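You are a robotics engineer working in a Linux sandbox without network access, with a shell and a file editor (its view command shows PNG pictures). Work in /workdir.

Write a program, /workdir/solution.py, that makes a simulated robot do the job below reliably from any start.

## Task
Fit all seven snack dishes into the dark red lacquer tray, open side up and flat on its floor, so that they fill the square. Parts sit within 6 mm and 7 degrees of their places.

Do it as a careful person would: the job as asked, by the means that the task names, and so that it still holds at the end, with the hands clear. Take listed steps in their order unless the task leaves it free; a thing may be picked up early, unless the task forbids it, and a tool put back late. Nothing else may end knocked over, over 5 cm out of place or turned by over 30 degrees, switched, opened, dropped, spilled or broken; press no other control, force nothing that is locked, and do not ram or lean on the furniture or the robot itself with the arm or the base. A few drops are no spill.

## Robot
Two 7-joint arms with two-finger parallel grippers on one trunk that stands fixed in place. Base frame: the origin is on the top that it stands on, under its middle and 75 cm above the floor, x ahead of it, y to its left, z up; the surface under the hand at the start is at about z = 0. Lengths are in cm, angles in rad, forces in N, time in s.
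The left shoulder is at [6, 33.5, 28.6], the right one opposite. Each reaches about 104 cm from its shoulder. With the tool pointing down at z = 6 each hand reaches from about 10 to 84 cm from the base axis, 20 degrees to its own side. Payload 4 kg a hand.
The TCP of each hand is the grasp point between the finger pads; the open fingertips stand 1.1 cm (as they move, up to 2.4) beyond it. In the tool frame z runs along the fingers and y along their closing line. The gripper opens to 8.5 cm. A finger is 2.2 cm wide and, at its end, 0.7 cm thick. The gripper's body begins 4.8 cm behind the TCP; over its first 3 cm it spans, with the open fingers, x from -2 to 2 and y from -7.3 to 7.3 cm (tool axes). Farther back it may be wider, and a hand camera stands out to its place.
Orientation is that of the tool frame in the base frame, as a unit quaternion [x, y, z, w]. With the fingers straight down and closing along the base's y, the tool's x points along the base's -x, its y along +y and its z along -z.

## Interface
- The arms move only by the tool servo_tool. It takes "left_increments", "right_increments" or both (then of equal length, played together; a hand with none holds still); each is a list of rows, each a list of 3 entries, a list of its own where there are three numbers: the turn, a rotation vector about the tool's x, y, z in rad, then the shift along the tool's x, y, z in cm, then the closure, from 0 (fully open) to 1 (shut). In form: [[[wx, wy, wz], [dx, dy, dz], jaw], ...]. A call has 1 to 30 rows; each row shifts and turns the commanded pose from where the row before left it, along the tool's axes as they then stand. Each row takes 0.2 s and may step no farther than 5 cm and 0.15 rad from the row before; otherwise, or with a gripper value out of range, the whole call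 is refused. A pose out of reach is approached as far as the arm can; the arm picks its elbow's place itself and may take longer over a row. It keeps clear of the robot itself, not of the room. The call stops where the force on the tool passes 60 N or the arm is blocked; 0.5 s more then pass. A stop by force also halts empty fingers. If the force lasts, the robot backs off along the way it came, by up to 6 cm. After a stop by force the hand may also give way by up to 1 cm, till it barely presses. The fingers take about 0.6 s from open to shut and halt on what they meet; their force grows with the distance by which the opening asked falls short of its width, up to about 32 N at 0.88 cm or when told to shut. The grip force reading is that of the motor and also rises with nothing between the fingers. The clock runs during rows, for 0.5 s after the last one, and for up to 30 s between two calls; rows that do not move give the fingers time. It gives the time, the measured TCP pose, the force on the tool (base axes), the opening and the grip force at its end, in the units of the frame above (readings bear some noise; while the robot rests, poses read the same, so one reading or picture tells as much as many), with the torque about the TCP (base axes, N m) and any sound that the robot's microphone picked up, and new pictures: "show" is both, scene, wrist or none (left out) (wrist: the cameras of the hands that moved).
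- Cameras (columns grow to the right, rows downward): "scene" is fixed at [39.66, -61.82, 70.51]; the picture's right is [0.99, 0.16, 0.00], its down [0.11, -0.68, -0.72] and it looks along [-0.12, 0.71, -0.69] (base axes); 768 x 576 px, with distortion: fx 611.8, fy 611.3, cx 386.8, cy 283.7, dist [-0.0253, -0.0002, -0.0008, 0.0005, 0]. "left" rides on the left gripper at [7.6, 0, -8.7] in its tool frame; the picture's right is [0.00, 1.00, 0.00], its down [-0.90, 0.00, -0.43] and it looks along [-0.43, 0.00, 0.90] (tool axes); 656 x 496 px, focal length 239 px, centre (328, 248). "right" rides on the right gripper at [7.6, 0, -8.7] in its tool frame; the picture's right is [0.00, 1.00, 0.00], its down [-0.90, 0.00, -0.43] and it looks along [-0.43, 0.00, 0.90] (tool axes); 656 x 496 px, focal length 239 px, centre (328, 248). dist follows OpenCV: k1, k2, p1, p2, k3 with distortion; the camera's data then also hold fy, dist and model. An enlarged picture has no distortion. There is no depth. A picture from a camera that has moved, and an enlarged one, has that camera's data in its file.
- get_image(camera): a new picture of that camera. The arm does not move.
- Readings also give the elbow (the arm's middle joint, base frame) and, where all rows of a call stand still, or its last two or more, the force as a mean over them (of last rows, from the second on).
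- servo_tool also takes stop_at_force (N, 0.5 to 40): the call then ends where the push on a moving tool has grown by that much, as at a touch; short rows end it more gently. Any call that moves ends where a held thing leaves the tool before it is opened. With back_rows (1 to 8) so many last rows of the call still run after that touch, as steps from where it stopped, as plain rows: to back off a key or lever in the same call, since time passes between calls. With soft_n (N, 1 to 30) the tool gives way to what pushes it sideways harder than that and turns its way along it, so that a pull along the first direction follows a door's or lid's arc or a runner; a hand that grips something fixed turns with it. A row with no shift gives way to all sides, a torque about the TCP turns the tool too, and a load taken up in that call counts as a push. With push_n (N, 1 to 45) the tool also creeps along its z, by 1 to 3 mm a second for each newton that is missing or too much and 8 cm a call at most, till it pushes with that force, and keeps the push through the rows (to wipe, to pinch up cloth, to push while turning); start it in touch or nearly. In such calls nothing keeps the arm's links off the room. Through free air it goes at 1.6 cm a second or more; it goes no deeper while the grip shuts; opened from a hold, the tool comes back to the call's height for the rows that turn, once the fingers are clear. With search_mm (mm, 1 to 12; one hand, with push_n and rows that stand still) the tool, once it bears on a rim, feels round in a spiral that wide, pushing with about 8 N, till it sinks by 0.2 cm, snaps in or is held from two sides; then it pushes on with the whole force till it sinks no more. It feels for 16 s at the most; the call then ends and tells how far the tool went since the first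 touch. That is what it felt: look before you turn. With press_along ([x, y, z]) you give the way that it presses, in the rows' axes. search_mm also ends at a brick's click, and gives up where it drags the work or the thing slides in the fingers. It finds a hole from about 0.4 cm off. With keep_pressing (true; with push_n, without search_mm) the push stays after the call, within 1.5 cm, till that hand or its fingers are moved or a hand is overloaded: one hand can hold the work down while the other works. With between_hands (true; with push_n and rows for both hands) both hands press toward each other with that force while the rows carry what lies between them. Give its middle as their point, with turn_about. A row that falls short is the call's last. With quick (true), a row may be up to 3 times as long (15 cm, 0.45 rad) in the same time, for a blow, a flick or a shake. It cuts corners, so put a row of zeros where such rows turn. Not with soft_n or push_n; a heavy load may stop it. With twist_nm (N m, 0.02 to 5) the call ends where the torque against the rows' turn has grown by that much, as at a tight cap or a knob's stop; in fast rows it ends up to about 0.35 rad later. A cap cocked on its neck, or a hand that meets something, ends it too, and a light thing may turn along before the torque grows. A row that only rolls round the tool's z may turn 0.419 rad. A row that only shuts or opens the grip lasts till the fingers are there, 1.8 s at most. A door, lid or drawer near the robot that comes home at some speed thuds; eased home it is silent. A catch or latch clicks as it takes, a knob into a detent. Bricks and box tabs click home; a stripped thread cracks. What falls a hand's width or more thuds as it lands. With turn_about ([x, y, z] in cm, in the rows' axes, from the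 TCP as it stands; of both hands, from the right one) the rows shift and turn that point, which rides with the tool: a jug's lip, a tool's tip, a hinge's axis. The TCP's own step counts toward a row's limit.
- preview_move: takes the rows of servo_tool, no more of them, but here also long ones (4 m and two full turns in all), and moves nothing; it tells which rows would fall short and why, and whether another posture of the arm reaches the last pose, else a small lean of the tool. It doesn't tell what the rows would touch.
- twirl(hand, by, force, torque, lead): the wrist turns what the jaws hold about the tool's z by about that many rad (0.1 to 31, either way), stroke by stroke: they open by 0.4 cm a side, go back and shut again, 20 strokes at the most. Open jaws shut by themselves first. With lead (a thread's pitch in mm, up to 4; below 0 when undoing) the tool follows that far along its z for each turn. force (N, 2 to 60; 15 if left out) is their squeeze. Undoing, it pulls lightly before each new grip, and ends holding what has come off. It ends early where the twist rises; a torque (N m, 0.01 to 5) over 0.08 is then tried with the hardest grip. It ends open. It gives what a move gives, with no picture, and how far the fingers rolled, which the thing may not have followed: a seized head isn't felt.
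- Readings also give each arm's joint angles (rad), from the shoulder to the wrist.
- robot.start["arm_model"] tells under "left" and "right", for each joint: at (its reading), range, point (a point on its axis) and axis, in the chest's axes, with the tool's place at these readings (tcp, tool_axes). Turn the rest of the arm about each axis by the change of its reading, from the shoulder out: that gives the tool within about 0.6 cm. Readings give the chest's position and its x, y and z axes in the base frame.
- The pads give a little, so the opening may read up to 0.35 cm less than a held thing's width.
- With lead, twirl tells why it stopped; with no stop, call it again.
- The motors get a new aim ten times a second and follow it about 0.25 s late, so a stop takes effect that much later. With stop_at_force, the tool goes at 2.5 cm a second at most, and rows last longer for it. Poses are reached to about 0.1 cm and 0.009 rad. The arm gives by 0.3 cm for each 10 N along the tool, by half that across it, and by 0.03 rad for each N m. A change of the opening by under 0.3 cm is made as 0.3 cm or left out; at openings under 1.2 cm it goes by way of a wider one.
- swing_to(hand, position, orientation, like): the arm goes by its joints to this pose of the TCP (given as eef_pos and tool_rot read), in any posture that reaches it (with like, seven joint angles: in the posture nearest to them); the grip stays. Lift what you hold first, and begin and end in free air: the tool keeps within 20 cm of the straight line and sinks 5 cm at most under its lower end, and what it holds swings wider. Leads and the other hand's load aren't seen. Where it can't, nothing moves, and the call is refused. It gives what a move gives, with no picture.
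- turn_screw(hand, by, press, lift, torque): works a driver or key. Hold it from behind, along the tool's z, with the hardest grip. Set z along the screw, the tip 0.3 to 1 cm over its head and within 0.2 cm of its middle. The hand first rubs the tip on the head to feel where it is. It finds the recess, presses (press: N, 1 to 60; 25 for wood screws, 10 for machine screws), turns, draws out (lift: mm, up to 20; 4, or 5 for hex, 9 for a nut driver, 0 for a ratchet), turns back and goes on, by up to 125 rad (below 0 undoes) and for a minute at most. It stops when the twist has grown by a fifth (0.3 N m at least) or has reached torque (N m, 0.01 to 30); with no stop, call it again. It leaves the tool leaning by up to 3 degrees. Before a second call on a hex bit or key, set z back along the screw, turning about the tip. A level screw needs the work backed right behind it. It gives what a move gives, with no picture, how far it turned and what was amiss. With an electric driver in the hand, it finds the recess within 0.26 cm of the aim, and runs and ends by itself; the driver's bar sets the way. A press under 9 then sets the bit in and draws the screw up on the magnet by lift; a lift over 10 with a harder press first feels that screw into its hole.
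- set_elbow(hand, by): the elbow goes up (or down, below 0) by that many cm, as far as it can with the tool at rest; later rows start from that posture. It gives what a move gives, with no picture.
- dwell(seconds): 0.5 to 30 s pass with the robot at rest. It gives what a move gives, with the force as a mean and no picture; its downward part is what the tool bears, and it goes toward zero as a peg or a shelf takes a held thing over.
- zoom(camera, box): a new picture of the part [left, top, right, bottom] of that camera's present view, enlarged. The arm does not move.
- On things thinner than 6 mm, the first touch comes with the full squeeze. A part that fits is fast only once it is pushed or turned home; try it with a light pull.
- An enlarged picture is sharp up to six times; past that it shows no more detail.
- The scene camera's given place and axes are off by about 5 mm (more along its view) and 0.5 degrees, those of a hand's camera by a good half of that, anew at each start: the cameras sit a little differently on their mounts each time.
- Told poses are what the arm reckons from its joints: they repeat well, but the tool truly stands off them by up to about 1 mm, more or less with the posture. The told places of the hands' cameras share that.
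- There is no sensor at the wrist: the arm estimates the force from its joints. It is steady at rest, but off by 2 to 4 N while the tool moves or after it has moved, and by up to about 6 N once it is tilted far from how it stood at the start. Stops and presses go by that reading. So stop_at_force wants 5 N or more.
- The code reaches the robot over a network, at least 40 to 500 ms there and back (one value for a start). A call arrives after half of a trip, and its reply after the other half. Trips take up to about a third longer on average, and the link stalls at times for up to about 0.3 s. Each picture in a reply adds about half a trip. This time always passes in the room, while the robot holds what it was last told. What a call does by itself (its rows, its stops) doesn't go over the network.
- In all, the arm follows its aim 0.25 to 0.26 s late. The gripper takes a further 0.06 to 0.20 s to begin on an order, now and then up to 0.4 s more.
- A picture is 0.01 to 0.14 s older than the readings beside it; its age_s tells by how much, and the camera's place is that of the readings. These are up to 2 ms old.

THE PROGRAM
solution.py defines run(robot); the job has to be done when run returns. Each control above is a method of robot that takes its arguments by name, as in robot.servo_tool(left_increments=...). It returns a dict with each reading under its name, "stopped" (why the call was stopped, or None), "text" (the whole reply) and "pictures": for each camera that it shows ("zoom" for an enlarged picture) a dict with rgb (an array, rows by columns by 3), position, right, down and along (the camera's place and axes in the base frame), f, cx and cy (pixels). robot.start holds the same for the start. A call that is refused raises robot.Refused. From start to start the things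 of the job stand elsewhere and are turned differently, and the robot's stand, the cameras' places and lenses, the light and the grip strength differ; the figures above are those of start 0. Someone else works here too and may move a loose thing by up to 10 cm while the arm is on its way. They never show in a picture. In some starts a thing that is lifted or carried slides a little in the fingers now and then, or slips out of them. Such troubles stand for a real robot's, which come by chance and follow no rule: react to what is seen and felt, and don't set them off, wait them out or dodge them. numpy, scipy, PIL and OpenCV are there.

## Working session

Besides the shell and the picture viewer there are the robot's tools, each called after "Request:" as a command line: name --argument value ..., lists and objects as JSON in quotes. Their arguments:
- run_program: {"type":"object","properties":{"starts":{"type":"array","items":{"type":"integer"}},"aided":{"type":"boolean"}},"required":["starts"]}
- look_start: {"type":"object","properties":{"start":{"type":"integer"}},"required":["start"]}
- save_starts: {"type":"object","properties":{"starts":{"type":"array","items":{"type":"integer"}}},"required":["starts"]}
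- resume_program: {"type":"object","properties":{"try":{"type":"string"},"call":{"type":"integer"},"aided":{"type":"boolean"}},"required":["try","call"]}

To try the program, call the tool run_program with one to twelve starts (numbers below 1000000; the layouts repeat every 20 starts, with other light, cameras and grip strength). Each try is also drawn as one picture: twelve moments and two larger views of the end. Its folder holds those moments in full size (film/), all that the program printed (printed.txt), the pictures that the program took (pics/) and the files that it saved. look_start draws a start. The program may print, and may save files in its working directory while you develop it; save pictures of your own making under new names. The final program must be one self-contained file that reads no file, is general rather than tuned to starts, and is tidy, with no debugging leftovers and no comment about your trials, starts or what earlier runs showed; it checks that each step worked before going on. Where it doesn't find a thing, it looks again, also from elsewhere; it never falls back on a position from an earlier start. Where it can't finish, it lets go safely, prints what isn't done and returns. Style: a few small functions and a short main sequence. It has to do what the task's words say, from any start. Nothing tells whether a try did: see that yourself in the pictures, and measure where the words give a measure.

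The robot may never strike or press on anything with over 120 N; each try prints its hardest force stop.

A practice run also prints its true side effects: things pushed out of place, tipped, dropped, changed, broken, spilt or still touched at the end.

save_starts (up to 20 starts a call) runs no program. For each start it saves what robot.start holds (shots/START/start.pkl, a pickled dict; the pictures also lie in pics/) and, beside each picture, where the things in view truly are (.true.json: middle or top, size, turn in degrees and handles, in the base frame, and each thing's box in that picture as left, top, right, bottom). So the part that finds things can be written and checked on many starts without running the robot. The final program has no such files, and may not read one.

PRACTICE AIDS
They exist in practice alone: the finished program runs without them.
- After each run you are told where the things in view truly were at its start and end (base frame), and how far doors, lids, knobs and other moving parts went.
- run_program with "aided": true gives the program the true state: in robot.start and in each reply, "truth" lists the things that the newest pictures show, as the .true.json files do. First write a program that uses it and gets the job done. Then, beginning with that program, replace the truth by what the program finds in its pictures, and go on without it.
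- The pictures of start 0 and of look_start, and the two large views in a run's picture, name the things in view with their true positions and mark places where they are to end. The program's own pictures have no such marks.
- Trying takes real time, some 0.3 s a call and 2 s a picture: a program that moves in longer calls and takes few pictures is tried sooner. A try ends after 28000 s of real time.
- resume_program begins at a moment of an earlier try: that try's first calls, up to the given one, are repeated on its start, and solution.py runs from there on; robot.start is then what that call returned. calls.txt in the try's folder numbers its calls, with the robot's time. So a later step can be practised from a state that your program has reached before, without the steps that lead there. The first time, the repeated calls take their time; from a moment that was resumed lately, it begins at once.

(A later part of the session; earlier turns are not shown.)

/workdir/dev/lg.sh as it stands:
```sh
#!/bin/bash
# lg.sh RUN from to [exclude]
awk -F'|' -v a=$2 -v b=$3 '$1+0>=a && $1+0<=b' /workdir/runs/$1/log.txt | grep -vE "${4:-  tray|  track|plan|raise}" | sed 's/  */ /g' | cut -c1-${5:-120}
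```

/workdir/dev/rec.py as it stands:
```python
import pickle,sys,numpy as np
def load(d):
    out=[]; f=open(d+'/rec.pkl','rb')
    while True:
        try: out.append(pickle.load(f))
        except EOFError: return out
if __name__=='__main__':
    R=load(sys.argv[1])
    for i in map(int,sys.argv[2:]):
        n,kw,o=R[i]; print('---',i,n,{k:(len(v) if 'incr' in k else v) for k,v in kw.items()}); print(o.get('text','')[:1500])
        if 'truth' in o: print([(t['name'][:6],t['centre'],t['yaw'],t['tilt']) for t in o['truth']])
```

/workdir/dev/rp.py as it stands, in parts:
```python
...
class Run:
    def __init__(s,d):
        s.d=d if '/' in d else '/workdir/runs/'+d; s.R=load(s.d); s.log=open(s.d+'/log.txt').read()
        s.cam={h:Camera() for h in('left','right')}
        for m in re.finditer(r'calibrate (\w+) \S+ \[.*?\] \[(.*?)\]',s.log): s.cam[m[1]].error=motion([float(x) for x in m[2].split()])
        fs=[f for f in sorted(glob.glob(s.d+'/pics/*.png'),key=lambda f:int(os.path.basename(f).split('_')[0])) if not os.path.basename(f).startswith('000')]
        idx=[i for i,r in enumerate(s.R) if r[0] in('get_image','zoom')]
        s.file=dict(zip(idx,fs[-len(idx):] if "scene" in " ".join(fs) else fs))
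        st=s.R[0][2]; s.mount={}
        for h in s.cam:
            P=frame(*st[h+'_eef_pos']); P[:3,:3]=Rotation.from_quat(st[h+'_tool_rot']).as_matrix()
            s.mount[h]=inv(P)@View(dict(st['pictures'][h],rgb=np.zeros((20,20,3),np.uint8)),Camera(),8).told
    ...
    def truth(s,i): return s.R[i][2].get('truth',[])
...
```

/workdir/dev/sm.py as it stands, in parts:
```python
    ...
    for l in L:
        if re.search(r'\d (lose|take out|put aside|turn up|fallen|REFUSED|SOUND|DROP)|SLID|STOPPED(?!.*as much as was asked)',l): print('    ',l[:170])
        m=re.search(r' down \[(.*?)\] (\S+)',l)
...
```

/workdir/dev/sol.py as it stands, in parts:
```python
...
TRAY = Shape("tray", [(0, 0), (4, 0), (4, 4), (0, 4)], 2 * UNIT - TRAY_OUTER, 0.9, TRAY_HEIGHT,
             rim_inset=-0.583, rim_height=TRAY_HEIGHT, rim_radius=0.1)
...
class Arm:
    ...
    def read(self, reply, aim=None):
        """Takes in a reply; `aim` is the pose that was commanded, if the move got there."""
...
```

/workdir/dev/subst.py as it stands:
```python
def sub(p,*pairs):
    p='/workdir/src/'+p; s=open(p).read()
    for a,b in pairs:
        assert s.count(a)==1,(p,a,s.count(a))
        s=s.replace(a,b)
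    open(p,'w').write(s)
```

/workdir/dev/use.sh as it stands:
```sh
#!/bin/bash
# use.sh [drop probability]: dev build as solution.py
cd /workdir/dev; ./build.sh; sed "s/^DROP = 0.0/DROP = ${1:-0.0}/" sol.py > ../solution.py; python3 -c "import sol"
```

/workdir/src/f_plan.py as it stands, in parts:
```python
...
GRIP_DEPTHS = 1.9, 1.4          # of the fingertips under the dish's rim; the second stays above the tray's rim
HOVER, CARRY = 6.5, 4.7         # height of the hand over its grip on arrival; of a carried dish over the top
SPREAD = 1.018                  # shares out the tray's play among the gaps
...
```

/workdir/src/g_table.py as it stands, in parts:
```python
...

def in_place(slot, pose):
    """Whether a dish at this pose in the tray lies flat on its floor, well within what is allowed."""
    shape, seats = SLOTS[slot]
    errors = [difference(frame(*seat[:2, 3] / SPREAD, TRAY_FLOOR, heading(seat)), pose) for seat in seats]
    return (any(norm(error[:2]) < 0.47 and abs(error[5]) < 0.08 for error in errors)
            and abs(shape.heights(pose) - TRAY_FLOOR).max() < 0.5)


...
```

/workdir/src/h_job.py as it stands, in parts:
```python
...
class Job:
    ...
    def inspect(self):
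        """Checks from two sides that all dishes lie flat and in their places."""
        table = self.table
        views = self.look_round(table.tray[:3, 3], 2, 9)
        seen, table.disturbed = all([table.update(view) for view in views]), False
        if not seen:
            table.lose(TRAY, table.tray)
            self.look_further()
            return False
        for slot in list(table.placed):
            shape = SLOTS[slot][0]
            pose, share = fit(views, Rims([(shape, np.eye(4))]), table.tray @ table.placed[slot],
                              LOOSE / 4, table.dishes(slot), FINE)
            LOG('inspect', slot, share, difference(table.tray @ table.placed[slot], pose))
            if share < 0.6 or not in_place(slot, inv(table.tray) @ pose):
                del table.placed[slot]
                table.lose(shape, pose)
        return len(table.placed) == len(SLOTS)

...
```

```bash
cd /workdir/dev; ./lg.sh 019_start105 122 160 "raise|plan|False$" 150;  ./lg.sh 019_start105 212 234 "raise|plan|False$|  track" 150; cat > k11.py <<'E'
from rp import *
import sys
r=Run(sys.argv[1])
for i in range(int(sys.argv[2]),int(sys.argv[3])):
    n,k,o=r.R[i]
    if n=='servo_tool':
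        h='left' if 'left_increments' in k else 'right'
        print(i,h,len(k[h+'_increments']),o[h+'_eef_pos'],o[h+'_force'],o[h+'_opening'],o['stopped'],[(t['name'][:3],t['centre'],t['tilt']) for t in r.truth(i) if t['centre'][2]>2.3 and 'dish' in t['name']])
E
python3 k11.py 019_start105 130 143
```

```text
124|185 held 1.000 [ 0.003 -0.06 0.558 0.008 -0.007 0.001] 
124|185 down [-0.081 -0.027 -0.086 0.005 0.006 -0. ] 0.645
127|188 tray 0.977 [-0.033 0.008 -0.032 0. -0.001 -0.003]
127|188 track large 0.857 1.000 [ 0.006 0.009 -0.02 -0.001 -0. 0.001]
127|188 track medium 0.431 1.000 [ 0.079 -0.06 0.002 0.001 -0.001 -0.012]
127|188 track small 1.000 1.000 [-0.024 -0.049 -0. 0. -0. 0.004]
127|188 track slanted 1.000 1.000 [-0.005 0.02 -0.014 0. 0. 0.003]
127|188 track square 0.864 1.000 [-0.022 -0.047 -0.007 0. -0. 0.005]
131|198 tray 1.000 [-0.034 -0.187 -0.037 -0.001 -0.002 0.002]
131|198 track small 0.818 1.000 [-0.188 -0.082 -0.027 0. -0.001 0.009]
131|198 track large 0.629 1.000 [-0.053 -0.002 -0.004 0. 0. -0.004]
133|200 track small 0.818 1.000 [ 0.013 0.008 -0.028 0. -0.001 0.009]
136|205 gripped 0.360 [-0.02 0.057 -0.033 0.003 -0.003 0.001]
138|206 held 1.000 [-0.026 0.027 0.052 0.025 0.017 -0.006] 
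138|206 seat [ 8.79 -5.306] 0.300
141|212 held 1.000 [ 0.133 0.036 1.159 0.049 -0.022 -0.002] SLID
141|212 tray 0.210 [ 0.079 0.16 0.002 -0. 0. -0.022]
141|212 bare tray 0.188 [-0.095 0.083 0.006 -0. -0. 0.008]
141|212 tray detect [(0.54), (0.42)]
142|214 put aside [ 36. -21. 0.] -2.356
145|218 held 1.000 [ 0.078 0.015 1.155 0.03 0.005 -0.006] 
146|222 STOPPED servo_tool stopped in row 15 (left hand): the force on the tool changed by as much as was asked; the commanded pose now lies on the ro
146|222 lose small [ 35.961 -21.037 0.195]
153|232 tray 0.311 [-0.089 0.604 -0.001 -0. -0. 0.039]
153|232 bare tray 0.138 [-0. 0.085 0.012 -0.001 0. -0.02 ]
153|232 tray detect [(0.49)]
153|232 found small [ 35.927 -21.025 0. ] -2.354 1.000
153|232 tray 0.246 [ 0.348 0.416 0.003 0.001 -0.001 0.018]
153|232 bare tray 0.114 [-0.031 0.076 0.001 -0. 0. -0.019]
153|232 tray detect [(0.74), (0.74)]
153|232 track small 1.000 0.246 [ 0.688 -0.388 -0.002 -0. -0. 0.002]
153|232 tray 0.840 [ 0.062 -0.053 -0.009 -0.002 0.001 -0.001]
153|232 track small 1.000 0.902 [ 0.001 0.002 -0.011 0. -0. 0. ]
153|232 tray 0.815 [-0.064 0.048 0.025 -0.001 -0.002 0.001]
153|232 track small 1.000 1.000 [ 0.048 -0.048 -0.008 0. 0. -0.011]
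153|232 track large 0.700 1.000 [-0.006 0.052 -0.005 -0. 0. 0.002]
153|232 track small 1.000 1.000 [-0.036 -0.12 0.014 0.001 -0. -0.006]
153|232 track square 1.000 0.227 [ 0.062 -0.004 0.002 -0. 0. -0.119]
153|232 lose square [37.401 -2.08 0.7 ]
153|232 track small 1.000 0.246 [ 0.723 -0.388 -0.002 -0. -0. 0.002]
153|232 track square 1.000 0.227 [ 0.131 0.132 -0.002 -0. -0. -0.099]
153|232 found square [38.338 -2.642 0.7 ] 0.544 1.000
157|242 tray 0.948 [-0.072 0.079 -0.035 0.001 -0.004 0.005]
157|242 track small 1.000 0.970 [-0.07 -0.116 -0.027 -0. 0.001 -0.001]
157|242 track square 0.864 0.978 [-0.045 0.05 -0.021 0. -0. -0. ]
157|242 track medium 1.000 1.000 [ 0.014 0.033 0.017 0.001 -0. 0.032]
159|243 track square 0.773 0.976 [ 0.001 0.021 -0.01 0. -0. 0.001]
212|314 held 0.913 [ 0.018 -0.079 -0.035 0.022 -0.019 -0.003] 
212|314 tray 0.995 [-0.008 0.021 -0.019 -0. -0.001 0. ]
212|314 line up [-0.034 -0.015 0.012 -0.007 0.006 0.004] [ 0.064 0.049 -0.045 -0.003 -0.003 0.001]
215|319 held 1.000 [-0.011 -0.091 0.007 0.008 -0.008 -0.003] 
215|319 down [ 0.075 -0.034 -0.047 -0.012 -0.007 0.004] 0.691
218|322 tray 0.973 [-0.001 -0.001 -0.047 -0.001 0.002 -0. ]
223|330 tray 0.956 [-0.111 -0.059 -0.055 -0. 0.002 0. ]
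223|330 tray 0.982 [ 0.02 0.066 0.022 0.001 -0.002 0.004]
223|330 inspect 1 1.000 [-0.01 -0.021 -0.045 0.001 0.007 -0.002]
223|330 inspect 2 0.955 [ 0.058 -0.011 -0.117 0.002 0.002 -0.001]
223|330 inspect 4 1.000 [ 0.004 0.041 -0.03 0.027 0.002 0.007]
223|330 inspect 6 0.991 [ 0.028 0.052 -0.006 0.018 -0.025 -0.002]
223|330 inspect 5 1.000 [ 0.065 -0.061 -0.107 -0.002 -0.01 0.001]
223|330 inspect 0 1.000 [-0.061 -0.007 -0.083 0.003 0.001 -0.001]
223|330 inspect 3 1.000 [ 0.077 0.118 -0.157 0.047 -0.005 0.001]
223|330 lose small [41.668 -6.918 0.543]
227|337 tray 0.951 [ 0.112 -0.016 0.022 0. 0. -0.001]
227|337 found small [41.577 -6.866 0.7 ] -1.452 1.000
227|337 tray 0.973 [ 0.018 -0.005 0.027 -0.001 -0. -0.001]
227|337 tray 0.984 [-0.017 0.004 0.026 -0. -0. 0.001]
227|337 tray 0.984 [ 0.007 -0.004 0.008 -0.002 0. -0.001]
232|345 tray 0.983 [-0.12 -0.014 -0.061 0. 0.001 0.001]
232|345 tray 0.983 [ 0.081 -0.105 0.001 -0.003 -0.002 -0.001]
232|345 inspect 1 1.000 [-0.031 0.072 -0.113 0.008 -0.001 0. ]
232|345 inspect 2 0.991 [ 0.071 0.162 -0.194 0.01 0.002 0.004]
232|345 inspect 4 0.963 [ 0.042 0.067 -0.141 -0.02 -0.005 -0.005]
232|345 inspect 6 0.922 [-0.041 -0.159 -0.165 -0.006 0.016 -0.016]
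232|345 inspect 5 0.990 [ 0.061 0.083 -0.143 0.005 -0.014 -0. ]
232|345 inspect 0 1.000 [ 0.06 -0.004 -0.11 0.001 -0.009 0.002]
232|345 inspect 3 1.000 [-0.074 0.157 -0.245 0.036 0.009 0.005]
132 left 3 [13.45, -9.5, 6.01] [-0.9, 0.3, 0.9] 1.8 None []
134 left 2 [13.47, -9.47, 5.47] [-1.9, -0.5, 2.2] 1.8 None []
135 left 8 [13.52, -9.54, 3.3] [-2.3, 1.0, 2.1] 1.8 None []
136 left 1 [13.52, -9.53, 3.3] [-2.1, 0.9, 2.1] 0.36 None []
137 left 5 [13.54, -9.53, 8.02] [-1.8, -0.5, 0.6] 0.36 None [('sma', [11.8, -9.0, 6.1], 0)]
139 left 15 [38.68, -10.37, 8.13] [-2.1, 0.2, 1.7] 0.36 None [('sma', [39.5, -8.8, 4.9], 2)]
142 left 1 [38.66, -10.42, 8.1] [0.0, 0.8, -0.4] 0.36 None [('sma', [39.5, -8.8, 4.9], 2)]
```

```bash
cd /workdir/dev; python3 - <<'E'
from subst import sub
sub('f_plan.py',("HOVER, CARRY = 6.5, 4.7         # height of the hand over its grip on arrival; of a carried dish over the top",
"HOVER = 6.5                     # height of the hand over its grip on arrival\nCARRY = 5.5                     # a carried dish clears the full tray even if it slides down in the fingers"))
sub('g_table.py',("def in_place(slot, pose):","def in_place(slot, pose, reach=0.47):"),("norm(error[:2]) < 0.47 and","norm(error[:2]) < reach and"))
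sub('h_job.py',("not in_place(slot, inv(table.tray) @ pose):","not in_place(slot, inv(table.tray) @ pose, 0.55):"))
E
./use.sh 0.0; sed -i 's/|fallen|REFUSED/|fallen.*\\(array|REFUSED/' sm.py; cat >> sm.py <<'E'
    P=[t for x in T for t in x if 'tray' in t['name']]
    if P and (norm(np.subtract(P[0]['centre'],P[-1]['centre']))>.15 or abs(P[0]['yaw']-P[-1]['yaw'])>1): print('     TRAY MOVED',P[0]['centre'],P[-1]['centre'])
E
```

```text
(no output)
```

Request:
run_program --starts '[112,113,114,115,116,117,118,119,105,220,222,225]' --aided true

```text
start 112: the program ran to its end; ended at 340 s after 182 calls; force stops 0; side effects: none; picture: runs/020_start112/film.png
truly, at the start (base frame, cm): lacquer tray middle [26.7, 6.5, 0.9], turned -90.0 degrees; large triangular dish middle [18.9, 30.3, 1.4], turned -84.0 degrees; large triangular dish middle [34.6, 31.1, 1.4], turned -68.0 degrees; small triangular dish middle [25.2, -16.0, 1.4], turned 170.0 degrees; square dish middle [35.0, -13.8, 1.4], turned -82.0 degrees; small triangular dish middle [45.6, -2.2, 1.4], turned -87.0 degrees; slanted dish middle [55.3, 20.4, 1.4], turned -138.0 degrees; medium triangular dish middle [58.1, 3.8, 1.4], turned -8.0 degrees; red hot pot middle [30.7, -30.5, 3.2], turned 0.0 degrees; fuel cup middle [44.7, -43.5, 1.9], turned 90.0 degrees
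truly, at the end (base frame, cm): lacquer tray middle [26.7, 6.5, 0.9], turned -90.0 degrees; large triangular dish middle [26.8, 11.9, 2.1], turned 180.0 degrees; large triangular dish middle [32.2, 6.3, 2.1], turned 90.0 degrees; small triangular dish middle [18.7, 11.9, 2.1], turned -90.0 degrees; square dish middle [21.4, 6.6, 2.1], turned 135.0 degrees; small triangular dish middle [26.6, 3.6, 2.1], turned 0.0 degrees; slanted dish middle [29.3, -1.5, 2.1], turned 0.0 degrees; medium triangular dish middle [19.0, -1.5, 2.1], turned 135.0 degrees; red hot pot middle [30.7, -30.5, 3.2], turned 0.0 degrees
Done: all seven dishes sit in the tray.

start 113: the program ran to its end; ended at 311 s after 190 calls; force stops 0; side effects: none; picture: runs/020_start113/film.png
truly, at the start (base frame, cm): lacquer tray middle [27.6, 7.1, 0.9], turned -92.0 degrees; large triangular dish middle [22.3, 28.7, 1.4], turned -14.0 degrees; large triangular dish middle [44.3, 38.5, 1.4], turned -56.0 degrees; small triangular dish middle [10.2, -13.7, 1.4], turned 136.0 degrees; square dish middle [39.9, -13.4, 1.4], turned 43.0 degrees; small triangular dish middle [51.7, -9.5, 1.4], turned 92.0 degrees; slanted dish middle [61.6, 21.6, 1.4], turned -121.0 degrees; medium triangular dish middle [61.4, 5.9, 1.4], turned -132.0 degrees; red hot pot middle [35.7, -30.5, 3.2], turned 0.0 degrees
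truly, at the end (base frame, cm): lacquer tray middle [27.6, 7.1, 0.9], turned -92.0 degrees; large triangular dish middle [27.7, 12.7, 2.1], turned 178.0 degrees; large triangular dish middle [22.1, 7.2, 2.1], turned -92.0 degrees; small triangular dish middle [30.5, 7.2, 2.1], turned 88.0 degrees; square dish middle [27.6, 1.8, 2.1], turned -46.0 degrees; small triangular dish middle [22.0, -0.8, 2.1], turned -1.0 degrees; slanted dish middle [35.6, 9.6, 2.1], turned 89.0 degrees; medium triangular dish middle [35.2, -0.8, 2.1], turned -137.0 degrees; red hot pot middle [35.7, -30.5, 3.2], turned 0.0 degrees
Done: all seven dishes sit in the tray.

start 114: the program ran to its end; ended at 247 s after 185 calls; force stops 0; side effects: none; picture: runs/020_start114/film.png
truly, at the start (base frame, cm): lacquer tray middle [29.7, -2.1, 0.9], turned -92.0 degrees; large triangular dish middle [26.4, 16.5, 1.4], turned 177.0 degrees; large triangular dish middle [41.9, 34.1, 1.4], turned 129.0 degrees; small triangular dish middle [11.6, -19.8, 1.4], turned 10.0 degrees; square dish middle [33.3, -23.7, 1.4], turned -53.0 degrees; small triangular dish middle [54.5, -8.4, 1.4], turned -144.0 degrees; slanted dish middle [53.4, 14.4, 1.4], turned -80.0 degrees; medium triangular dish middle [61.5, 2.0, 1.4], turned -6.0 degrees; red hot pot middle [35.7, -40.5, 3.2], turned 0.0 degrees; fuel cup middle [49.7, -53.5, 1.9], turned 90.0 degrees
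truly, at the end (base frame, cm): lacquer tray middle [29.7, -2.1, 0.9], turned -92.0 degrees; large triangular dish middle [24.2, -1.7, 2.1], turned -92.0 degrees; large triangular dish middle [29.9, 3.3, 2.1], turned 178.0 degrees; small triangular dish middle [24.0, -10.0, 2.1], turned -2.0 degrees; square dish middle [29.4, -7.4, 2.1], turned -137.0 degrees; small triangular dish middle [32.5, -2.3, 2.1], turned 88.0 degrees; slanted dish middle [37.6, 0.2, 2.1], turned -91.0 degrees; medium triangular dish middle [37.3, -10.1, 2.1], turned -137.0 degrees; red hot pot middle [35.7, -40.5, 3.2], turned 0.0 degrees
Done: all seven dishes sit in the tray.

start 115: the program ran to its end; ended at 271 s after 198 calls; force stops 0; side effects: none; picture: runs/020_start115/film.png
truly, at the start (base frame, cm): lacquer tray middle [30.3, -4.1, 0.9], turned -87.0 degrees; large triangular dish middle [30.4, 17.4, 1.4], turned -171.0 degrees; large triangular dish middle [45.5, 35.2, 1.4], turned -11.0 degrees; small triangular dish middle [11.5, -11.9, 1.4], turned -156.0 degrees; square dish middle [31.3, -24.1, 1.4], turned -80.0 degrees; small triangular dish middle [53.7, -23.5, 1.4], turned -141.0 degrees; slanted dish middle [48.6, 22.6, 1.4], turned 11.0 degrees; medium triangular dish middle [55.5, -9.9, 1.4], turned 32.0 degrees
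truly, at the end (base frame, cm): lacquer tray middle [30.3, -4.1, 0.9], turned -87.0 degrees; large triangular dish middle [35.9, -3.8, 2.1], turned 94.0 degrees; large triangular dish middle [30.7, -9.7, 2.1], turned 4.0 degrees; small triangular dish middle [27.4, -4.5, 2.1], turned -87.0 degrees; square dish middle [30.0, 0.9, 2.1], turned -42.0 degrees; small triangular dish middle [35.1, 4.2, 2.1], turned -177.0 degrees; slanted dish middle [22.5, -7.3, 2.1], turned -86.0 degrees; medium triangular dish middle [22.1, 3.2, 2.1], turned 48.0 degrees
Done: all seven dishes sit in the tray.

start 116: the program ran to its end; ended at 284 s after 201 calls; force stops 0; side effects: none; picture: runs/020_start116/film.png
truly, at the start (base frame, cm): lacquer tray middle [22.9, -3.3, 0.9], turned -89.0 degrees; large triangular dish middle [19.5, 17.3, 1.4], turned 1.0 degrees; large triangular dish middle [32.2, 33.2, 1.4], turned 3.0 degrees; small triangular dish middle [17.0, -21.7, 1.4], turned 125.0 degrees; square dish middle [34.0, -22.6, 1.4], turned -87.0 degrees; small triangular dish middle [45.6, -26.7, 1.4], turned 170.0 degrees; slanted dish middle [45.9, 3.4, 1.4], turned -176.0 degrees; medium triangular dish middle [45.2, -9.2, 1.4], turned -136.0 degrees; red hot pot middle [25.7, -40.5, 3.2], turned 0.0 degrees; fuel cup middle [39.7, -53.5, 1.9], turned 90.0 degrees
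truly, at the end (base frame, cm): lacquer tray middle [22.9, -3.3, 0.9], turned -89.0 degrees; large triangular dish middle [28.5, -3.1, 2.1], turned 91.0 degrees; large triangular dish middle [23.0, 2.2, 2.1], turned -179.0 degrees; small triangular dish middle [23.0, -6.1, 2.1], turned 1.0 degrees; square dish middle [17.9, -3.2, 2.1], turned 46.0 degrees; small triangular dish middle [14.7, 2.0, 2.1], turned -89.0 degrees; slanted dish middle [25.8, -11.3, 2.1], turned 1.0 degrees; medium triangular dish middle [15.4, -11.3, 2.1], turned 136.0 degrees; red hot pot middle [25.7, -40.5, 3.2], turned 0.0 degrees
Done: all seven dishes sit in the tray.

start 117: the program ran to its end; ended at 333 s after 194 calls; force stops 0; side effects: none; picture: runs/020_start117/film.png
truly, at the start (base frame, cm): lacquer tray middle [27.4, 26.5, 0.9], turned -92.0 degrees; large triangular dish middle [18.5, 52.1, 1.4], turned -4.0 degrees; large triangular dish middle [39.9, 60.7, 1.4], turned -12.0 degrees; small triangular dish middle [13.4, 5.4, 1.4], turned 157.0 degrees; square dish middle [33.3, 7.4, 1.4], turned -45.0 degrees; small triangular dish middle [47.2, 7.2, 1.4], turned -17.0 degrees; slanted dish middle [55.2, 43.5, 1.4], turned 11.0 degrees; medium triangular dish middle [54.8, 30.9, 1.4], turned -108.0 degrees; red hot pot middle [35.7, -10.5, 3.2], turned 0.0 degrees; fuel cup middle [49.7, -23.5, 1.9], turned 90.0 degrees
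truly, at the end (base frame, cm): lacquer tray middle [27.4, 26.5, 0.9], turned -92.0 degrees; large triangular dish middle [22.0, 26.6, 2.1], turned -92.0 degrees; large triangular dish middle [27.4, 31.9, 2.1], turned 178.0 degrees; small triangular dish middle [30.3, 26.5, 2.1], turned 88.0 degrees; square dish middle [27.1, 21.3, 2.1], turned 134.0 degrees; small triangular dish middle [21.9, 18.6, 2.1], turned -2.0 degrees; slanted dish middle [35.3, 29.0, 2.1], turned -91.0 degrees; medium triangular dish middle [34.9, 18.5, 2.1], turned -136.0 degrees; red hot pot middle [35.7, -10.5, 3.2], turned 0.0 degrees
Done: all seven dishes sit in the tray.

start 118: the program ran to its end; ended at 303 s after 220 calls; force stops 0; side effects: none; picture: runs/020_start118/film.png
truly, at the start (base frame, cm): lacquer tray middle [28.6, -4.9, 0.9], turned -88.0 degrees; large triangular dish middle [36.9, 16.8, 1.4], turned -6.0 degrees; large triangular dish middle [37.1, 32.2, 1.4], turned 176.0 degrees; small triangular dish middle [19.8, -24.7, 1.4], turned 143.0 degrees; square dish middle [38.7, -23.3, 1.4], turned -128.0 degrees; small triangular dish middle [49.7, -7.8, 1.4], turned -107.0 degrees; slanted dish middle [61.5, -1.5, 1.4], turned -172.0 degrees; medium triangular dish middle [61.8, -13.2, 1.4], turned 150.0 degrees; red hot pot middle [35.7, -40.5, 3.2], turned 0.0 degrees
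truly, at the end (base frame, cm): lacquer tray middle [28.6, -4.9, 0.9], turned -88.0 degrees; large triangular dish middle [23.0, -5.1, 2.1], turned -87.0 degrees; large triangular dish middle [28.7, -10.4, 2.1], turned 2.0 degrees; small triangular dish middle [36.9, -9.9, 2.1], turned 93.0 degrees; square dish middle [33.9, -4.8, 2.1], turned 47.0 degrees; small triangular dish middle [28.5, -2.3, 2.1], turned -178.0 degrees; slanted dish middle [25.5, 2.8, 2.1], turned 3.0 degrees; medium triangular dish middle [36.1, 3.1, 2.1], turned -43.0 degrees
Done: all seven dishes sit in the tray.

start 119: the program ran to its end; ended at 311 s after 200 calls; force stops 0; side effects: none; picture: runs/020_start119/film.png
truly, at the start (base frame, cm): lacquer tray middle [26.7, -3.5, 0.9], turned -90.0 degrees; large triangular dish middle [27.0, 15.4, 1.4], turned 5.0 degrees; large triangular dish middle [35.9, 33.8, 1.4], turned 31.0 degrees; small triangular dish middle [11.8, -21.5, 1.4], turned 157.0 degrees; square dish middle [29.1, -23.2, 1.4], turned 33.0 degrees; small triangular dish middle [52.6, -5.3, 1.4], turned -53.0 degrees; slanted dish middle [48.6, 8.7, 1.4], turned -100.0 degrees; medium triangular dish middle [56.6, -20.4, 1.4], turned -90.0 degrees; red hot pot middle [30.7, -40.5, 3.2], turned 0.0 degrees
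truly, at the end (base frame, cm): lacquer tray middle [26.7, -3.5, 0.9], turned -90.0 degrees; large triangular dish middle [32.2, -3.5, 2.1], turned 90.0 degrees; large triangular dish middle [26.8, -9.0, 2.1], turned 0.0 degrees; small triangular dish middle [24.0, -3.6, 2.1], turned -90.0 degrees; square dish middle [26.8, 1.7, 2.1], turned 135.0 degrees; small triangular dish middle [32.0, 4.5, 2.1], turned 179.0 degrees; slanted dish middle [18.9, -6.2, 2.1], turned 90.0 degrees; medium triangular dish middle [18.8, 4.3, 2.1], turned 45.0 degrees
Done: all seven dishes sit in the tray.

start 105: the program ran to its end; ended at 289 s after 200 calls; force stops 0; side effects: none; picture: runs/020_start105/film.png
truly, at the start (base frame, cm): lacquer tray middle [31.3, -3.6, 0.9], turned -88.0 degrees; large triangular dish middle [30.0, 16.2, 1.4], turned 4.0 degrees; large triangular dish middle [27.4, 30.4, 1.4], turned -172.0 degrees; small triangular dish middle [11.7, -9.0, 1.4], turned -166.0 degrees; square dish middle [41.7, -22.8, 1.4], turned -151.0 degrees; small triangular dish middle [60.3, -19.8, 1.4], turned -132.0 degrees; slanted dish middle [54.2, 11.3, 1.4], turned -60.0 degrees; medium triangular dish middle [56.1, -2.7, 1.4], turned 21.0 degrees; red hot pot middle [35.7, -40.5, 3.2], turned 0.0 degrees
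truly, at the end (base frame, cm): lacquer tray middle [31.3, -3.6, 0.9], turned -88.0 degrees; large triangular dish middle [31.4, -8.9, 2.1], turned 2.0 degrees; large triangular dish middle [25.7, -3.8, 2.1], turned -88.0 degrees; small triangular dish middle [39.6, -8.7, 2.1], turned 92.0 degrees; square dish middle [36.6, -3.1, 2.1], turned -43.0 degrees; small triangular dish middle [31.1, -0.5, 2.1], turned -177.0 degrees; slanted dish middle [28.3, 4.4, 2.1], turned -177.0 degrees; medium triangular dish middle [38.9, 4.4, 2.1], turned -43.0 degrees; red hot pot middle [35.7, -40.5, 3.2], turned 0.0 degrees
Done: all seven dishes sit in the tray.

start 220: the program ran to its end; ended at 351 s after 224 calls; force stops 0; side effects: none; picture: runs/020_start220/film.png
truly, at the start (base frame, cm): lacquer tray middle [29.1, -4.3, 0.9], turned -88.0 degrees; large triangular dish middle [40.6, 15.1, 1.4], turned 9.0 degrees; large triangular dish middle [47.3, 34.0, 1.4], turned 155.0 degrees; small triangular dish middle [11.4, -15.5, 1.4], turned -21.0 degrees; square dish middle [31.8, -23.3, 1.4], turned 134.0 degrees; small triangular dish middle [57.3, -14.0, 1.4], turned -105.0 degrees; slanted dish middle [60.2, 7.1, 1.4], turned 106.0 degrees; medium triangular dish middle [47.1, -8.8, 1.4], turned -85.0 degrees; red hot pot middle [35.7, -40.5, 3.2], turned 0.0 degrees; fuel cup middle [49.7, -53.5, 1.9], turned 90.0 degrees
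truly, at the end (base frame, cm): lacquer tray middle [29.1, -4.3, 0.9], turned -88.0 degrees; large triangular dish middle [23.7, -4.5, 2.1], turned -88.0 degrees; large triangular dish middle [29.0, 1.4, 2.1], turned -178.0 degrees; small triangular dish middle [24.1, -12.5, 2.1], turned 3.0 degrees; square dish middle [29.4, -9.5, 2.1], turned 47.0 degrees; small triangular dish middle [32.0, -4.1, 2.1], turned 92.0 degrees; slanted dish middle [37.0, -1.4, 2.1], turned -88.0 degrees; medium triangular dish middle [37.1, -11.9, 2.1], turned -134.0 degrees; red hot pot middle [35.7, -40.5, 3.2], turned 0.0 degrees
Done: all seven dishes sit in the tray.

start 222: the program ran to its end; ended at 270 s after 184 calls; force stops 0; side effects: none; picture: runs/020_start222/film.png
truly, at the start (base frame, cm): lacquer tray middle [21.0, -3.6, 0.9], turned -90.0 degrees; large triangular dish middle [27.2, 15.6, 1.4], turned -5.0 degrees; large triangular dish middle [27.4, 35.4, 1.4], turned -71.0 degrees; small triangular dish middle [-1.5, -14.5, 1.4], turned 24.0 degrees; square dish middle [26.2, -23.1, 1.4], turned -121.0 degrees; small triangular dish middle [51.0, -19.8, 1.4], turned 105.0 degrees; slanted dish middle [46.6, 16.5, 1.4], turned 138.0 degrees; medium triangular dish middle [46.8, -2.1, 1.4], turned -178.0 degrees
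truly, at the end (base frame, cm): lacquer tray middle [21.0, -3.6, 0.9], turned -90.0 degrees; large triangular dish middle [15.6, -3.4, 2.1], turned -89.0 degrees; large triangular dish middle [21.1, 2.0, 2.1], turned -180.0 degrees; small triangular dish middle [23.8, -3.5, 2.1], turned 91.0 degrees; square dish middle [21.1, -8.9, 2.1], turned 136.0 degrees; small triangular dish middle [15.8, -11.7, 2.1], turned 1.0 degrees; slanted dish middle [28.9, -0.9, 2.1], turned 91.0 degrees; medium triangular dish middle [29.0, -11.3, 2.1], turned -134.0 degrees; red hot pot middle [25.7, -40.5, 3.2], turned 0.0 degrees
Done: all seven dishes sit in the tray.

start 225: the program ran to its end; ended at 305 s after 212 calls; force stops 0; side effects: none; picture: runs/020_start225/film.png
truly, at the start (base frame, cm): lacquer tray middle [31.3, -3.6, 0.9], turned -88.0 degrees; large triangular dish middle [30.0, 16.2, 1.4], turned 4.0 degrees; large triangular dish middle [27.4, 30.4, 1.4], turned -172.0 degrees; small triangular dish middle [11.7, -9.0, 1.4], turned -166.0 degrees; square dish middle [41.7, -22.8, 1.4], turned -151.0 degrees; small triangular dish middle [60.3, -19.8, 1.4], turned -132.0 degrees; slanted dish middle [54.2, 11.3, 1.4], turned -60.0 degrees; medium triangular dish middle [56.1, -2.7, 1.4], turned 21.0 degrees; red hot pot middle [35.7, -40.5, 3.2], turned 0.0 degrees; fuel cup middle [49.7, -53.5, 1.9], turned 90.0 degrees
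truly, at the end (base frame, cm): lacquer tray middle [31.3, -3.6, 0.9], turned -88.0 degrees; large triangular dish middle [36.9, -3.3, 2.1], turned 92.0 degrees; large triangular dish middle [31.6, -9.0, 2.1], turned 2.0 degrees; small triangular dish middle [28.5, -3.6, 2.1], turned -88.0 degrees; square dish middle [31.1, 1.6, 2.1], turned 47.0 degrees; small triangular dish middle [36.4, 4.7, 2.1], turned -178.0 degrees; slanted dish middle [23.5, -6.6, 2.1], turned 92.0 degrees; medium triangular dish middle [23.3, 3.9, 2.1], turned 47.0 degrees; red hot pot middle [35.7, -40.5, 3.2], turned 0.0 degrees
Done: all seven dishes sit in the tray.
```

```bash
cd /workdir/dev; python3 sm.py 020 | grep -v SLID | sed 's/Done: all.*//; s/; the commanded.*//' | cut -c1-150; cat > k12.py <<'E'
"""near-limit statistics over runs"""
from rp import *
import sys
np.set_printoptions(precision=2,suppress=True,linewidth=200)
H=[];D=[];I=[];F=[];G=[];LU=[];mv=[]
for d in sorted(sum((glob.glob(f'/workdir/runs/{a}*') for a in sys.argv[1:]),[])):
    L=open(d+'/log.txt').read(); n=os.path.basename(d)[4:]
    H+=[(float(m[2]),n,m[1]) for m in re.finditer(r'(\d+)\|\d+   held (\S+)',L)]
    I+=[(float(m[2]),n,m[1]) for m in re.finditer(r'(\d+)\|\d+ inspect \d (\S+)',L)]
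    D+=[(-float(m[2]),n,m[1]) for m in re.finditer(r'(\d+)\|\d+ down \[.*?\] (\S+)',L)]
    G+=[(float(m[2]),n,m[1]) for m in re.finditer(r'(\d+)\|\d+ calibrate \w+ (\S+)',L)]
    LU+=[(float(m[2]),n,m[1]) for m in re.finditer(r'(\d+)\|\d+   held .*\n.*tray (\S+) .*\n.*line up',L)]
    R=load(d); prev={}
    for i,(nm,k,o) in enumerate(R):
        for h in('left','right'):
            if h+'_force' in o: F.append((-round(norm(o[h+'_force']),1),n,i))
        for t in o.get('truth',[]):
            if 'dish' not in t['name']:
                if t['name'] in prev and norm(np.subtract(prev[t['name']],t['centre']))>.15: mv.append((n,i,t['name']))
                prev[t['name']]=t['centre']
for nm,X in(('held',H),('inspect',I),('down',D),('calib',G),('lineup tray',LU),('force',F)): print(nm,len(X),[(float(a),b,c) for a,b,c in sorted(X)[:5]])
print('moved',mv)
E
python3 k12.py 019 020
```

```text
== 020_start105 201 calls 199|287 n=7 maxerr 0.35cm 1.0deg z0.0 tilt0.0 
     18|31 lose large [27.136 31.897 -0.106]
     56|86 STOPPED servo_tool stopped in row 6 (right hand): the held thing left the tool
     57|87 lose medium [56.355 -3.62   5.498]
== 020_start112 183 calls 181|337 n=7 maxerr 0.32cm 0.0deg z0.0 tilt0.0 
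== 020_start113 191 calls 189|309 n=7 maxerr 0.25cm 1.0deg z0.0 tilt0.0 
== 020_start114 186 calls 184|245 n=7 maxerr 0.26cm 1.0deg z0.0 tilt0.0 
== 020_start115 199 calls 197|269 n=7 maxerr 0.29cm 1.0deg z0.0 tilt0.0 
== 020_start116 202 calls 200|283 n=7 maxerr 0.30cm 0.0deg z0.0 tilt0.0 
     46|72 lose small [ 45.697 -25.982  -0.021]
== 020_start117 195 calls 193|330 n=7 maxerr 0.19cm 1.0deg z0.0 tilt0.0 
     35|75 STOPPED servo_tool stopped in row 5 (left hand): the held thing left the tool
     36|76 lose large [18.384 50.38   5.358]
== 020_start118 221 calls 219|301 n=7 maxerr 0.24cm 1.0deg z0.0 tilt0.0 
     175|242 put aside [ 21. -24.   0.] -1.571
     180|254 lose large [ 20.839 -23.85   -0.132]
== 020_start119 201 calls 199|309 n=7 maxerr 0.25cm 1.0deg z0.0 tilt0.0 
     74|121 lose small [ 11.994 -20.827  -0.018]
== 020_start220 225 calls 223|349 n=7 maxerr 0.35cm 1.0deg z0.0 tilt0.0 
== 020_start222 185 calls 183|268 n=7 maxerr 0.31cm 1.0deg z0.0 tilt0.0 
== 020_start225 213 calls 211|303 n=7 maxerr 0.26cm 0.0deg z0.0 tilt0.0 
     84|122 STOPPED servo_tool stopped in row 5 (right hand): the held thing left the tool
     85|123 lose large [27.273 31.932  5.297]
     178|259 STOPPED servo_tool stopped in row 5 (left hand): the held thing left the tool
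     179|260 lose large [30.079 14.72   4.996]
held 687 [(0.762, 'start101', '176'), (0.8, 'start107', '52'), (0.8, 'start107', '54'), (0.8, 'start107', '57'), (0.8, 'start111', '155')]
inspect 212 [(0.73, 'start107', '188'), (0.804, 'start225', '211'), (0.817, 'start115', '192'), (0.817, 'start118', '190'), (0.838, 'start118', '219')]
down 169 [(-1.105, 'start115', '86'), (-0.99, 'start119', '123'), (-0.936, 'start105', '132'), (-0.909, 'start111', '63'), (-0.906, 'start220', '191')]
calib 48 [(0.939, 'start111', '77'), (0.965, 'start117', '12'), (0.965, 'start222', '11'), (0.975, 'start105', '108'), (0.976, 'start112', '12')]
lineup tray 344 [(0.886, 'start102', '189'), (0.898, 'start110', '166'), (0.903, 'start110', '147'), (0.907, 'start102', '187'), (0.911, 'start118', '29')]
force 6550 [(-7.3, 'start118', 38), (-7.1, 'start118', 44), (-7.1, 'start118', 45), (-7.1, 'start118', 55), (-7.1, 'start118', 97)]
moved [('start105', 139, 'lacquer tray')]
```

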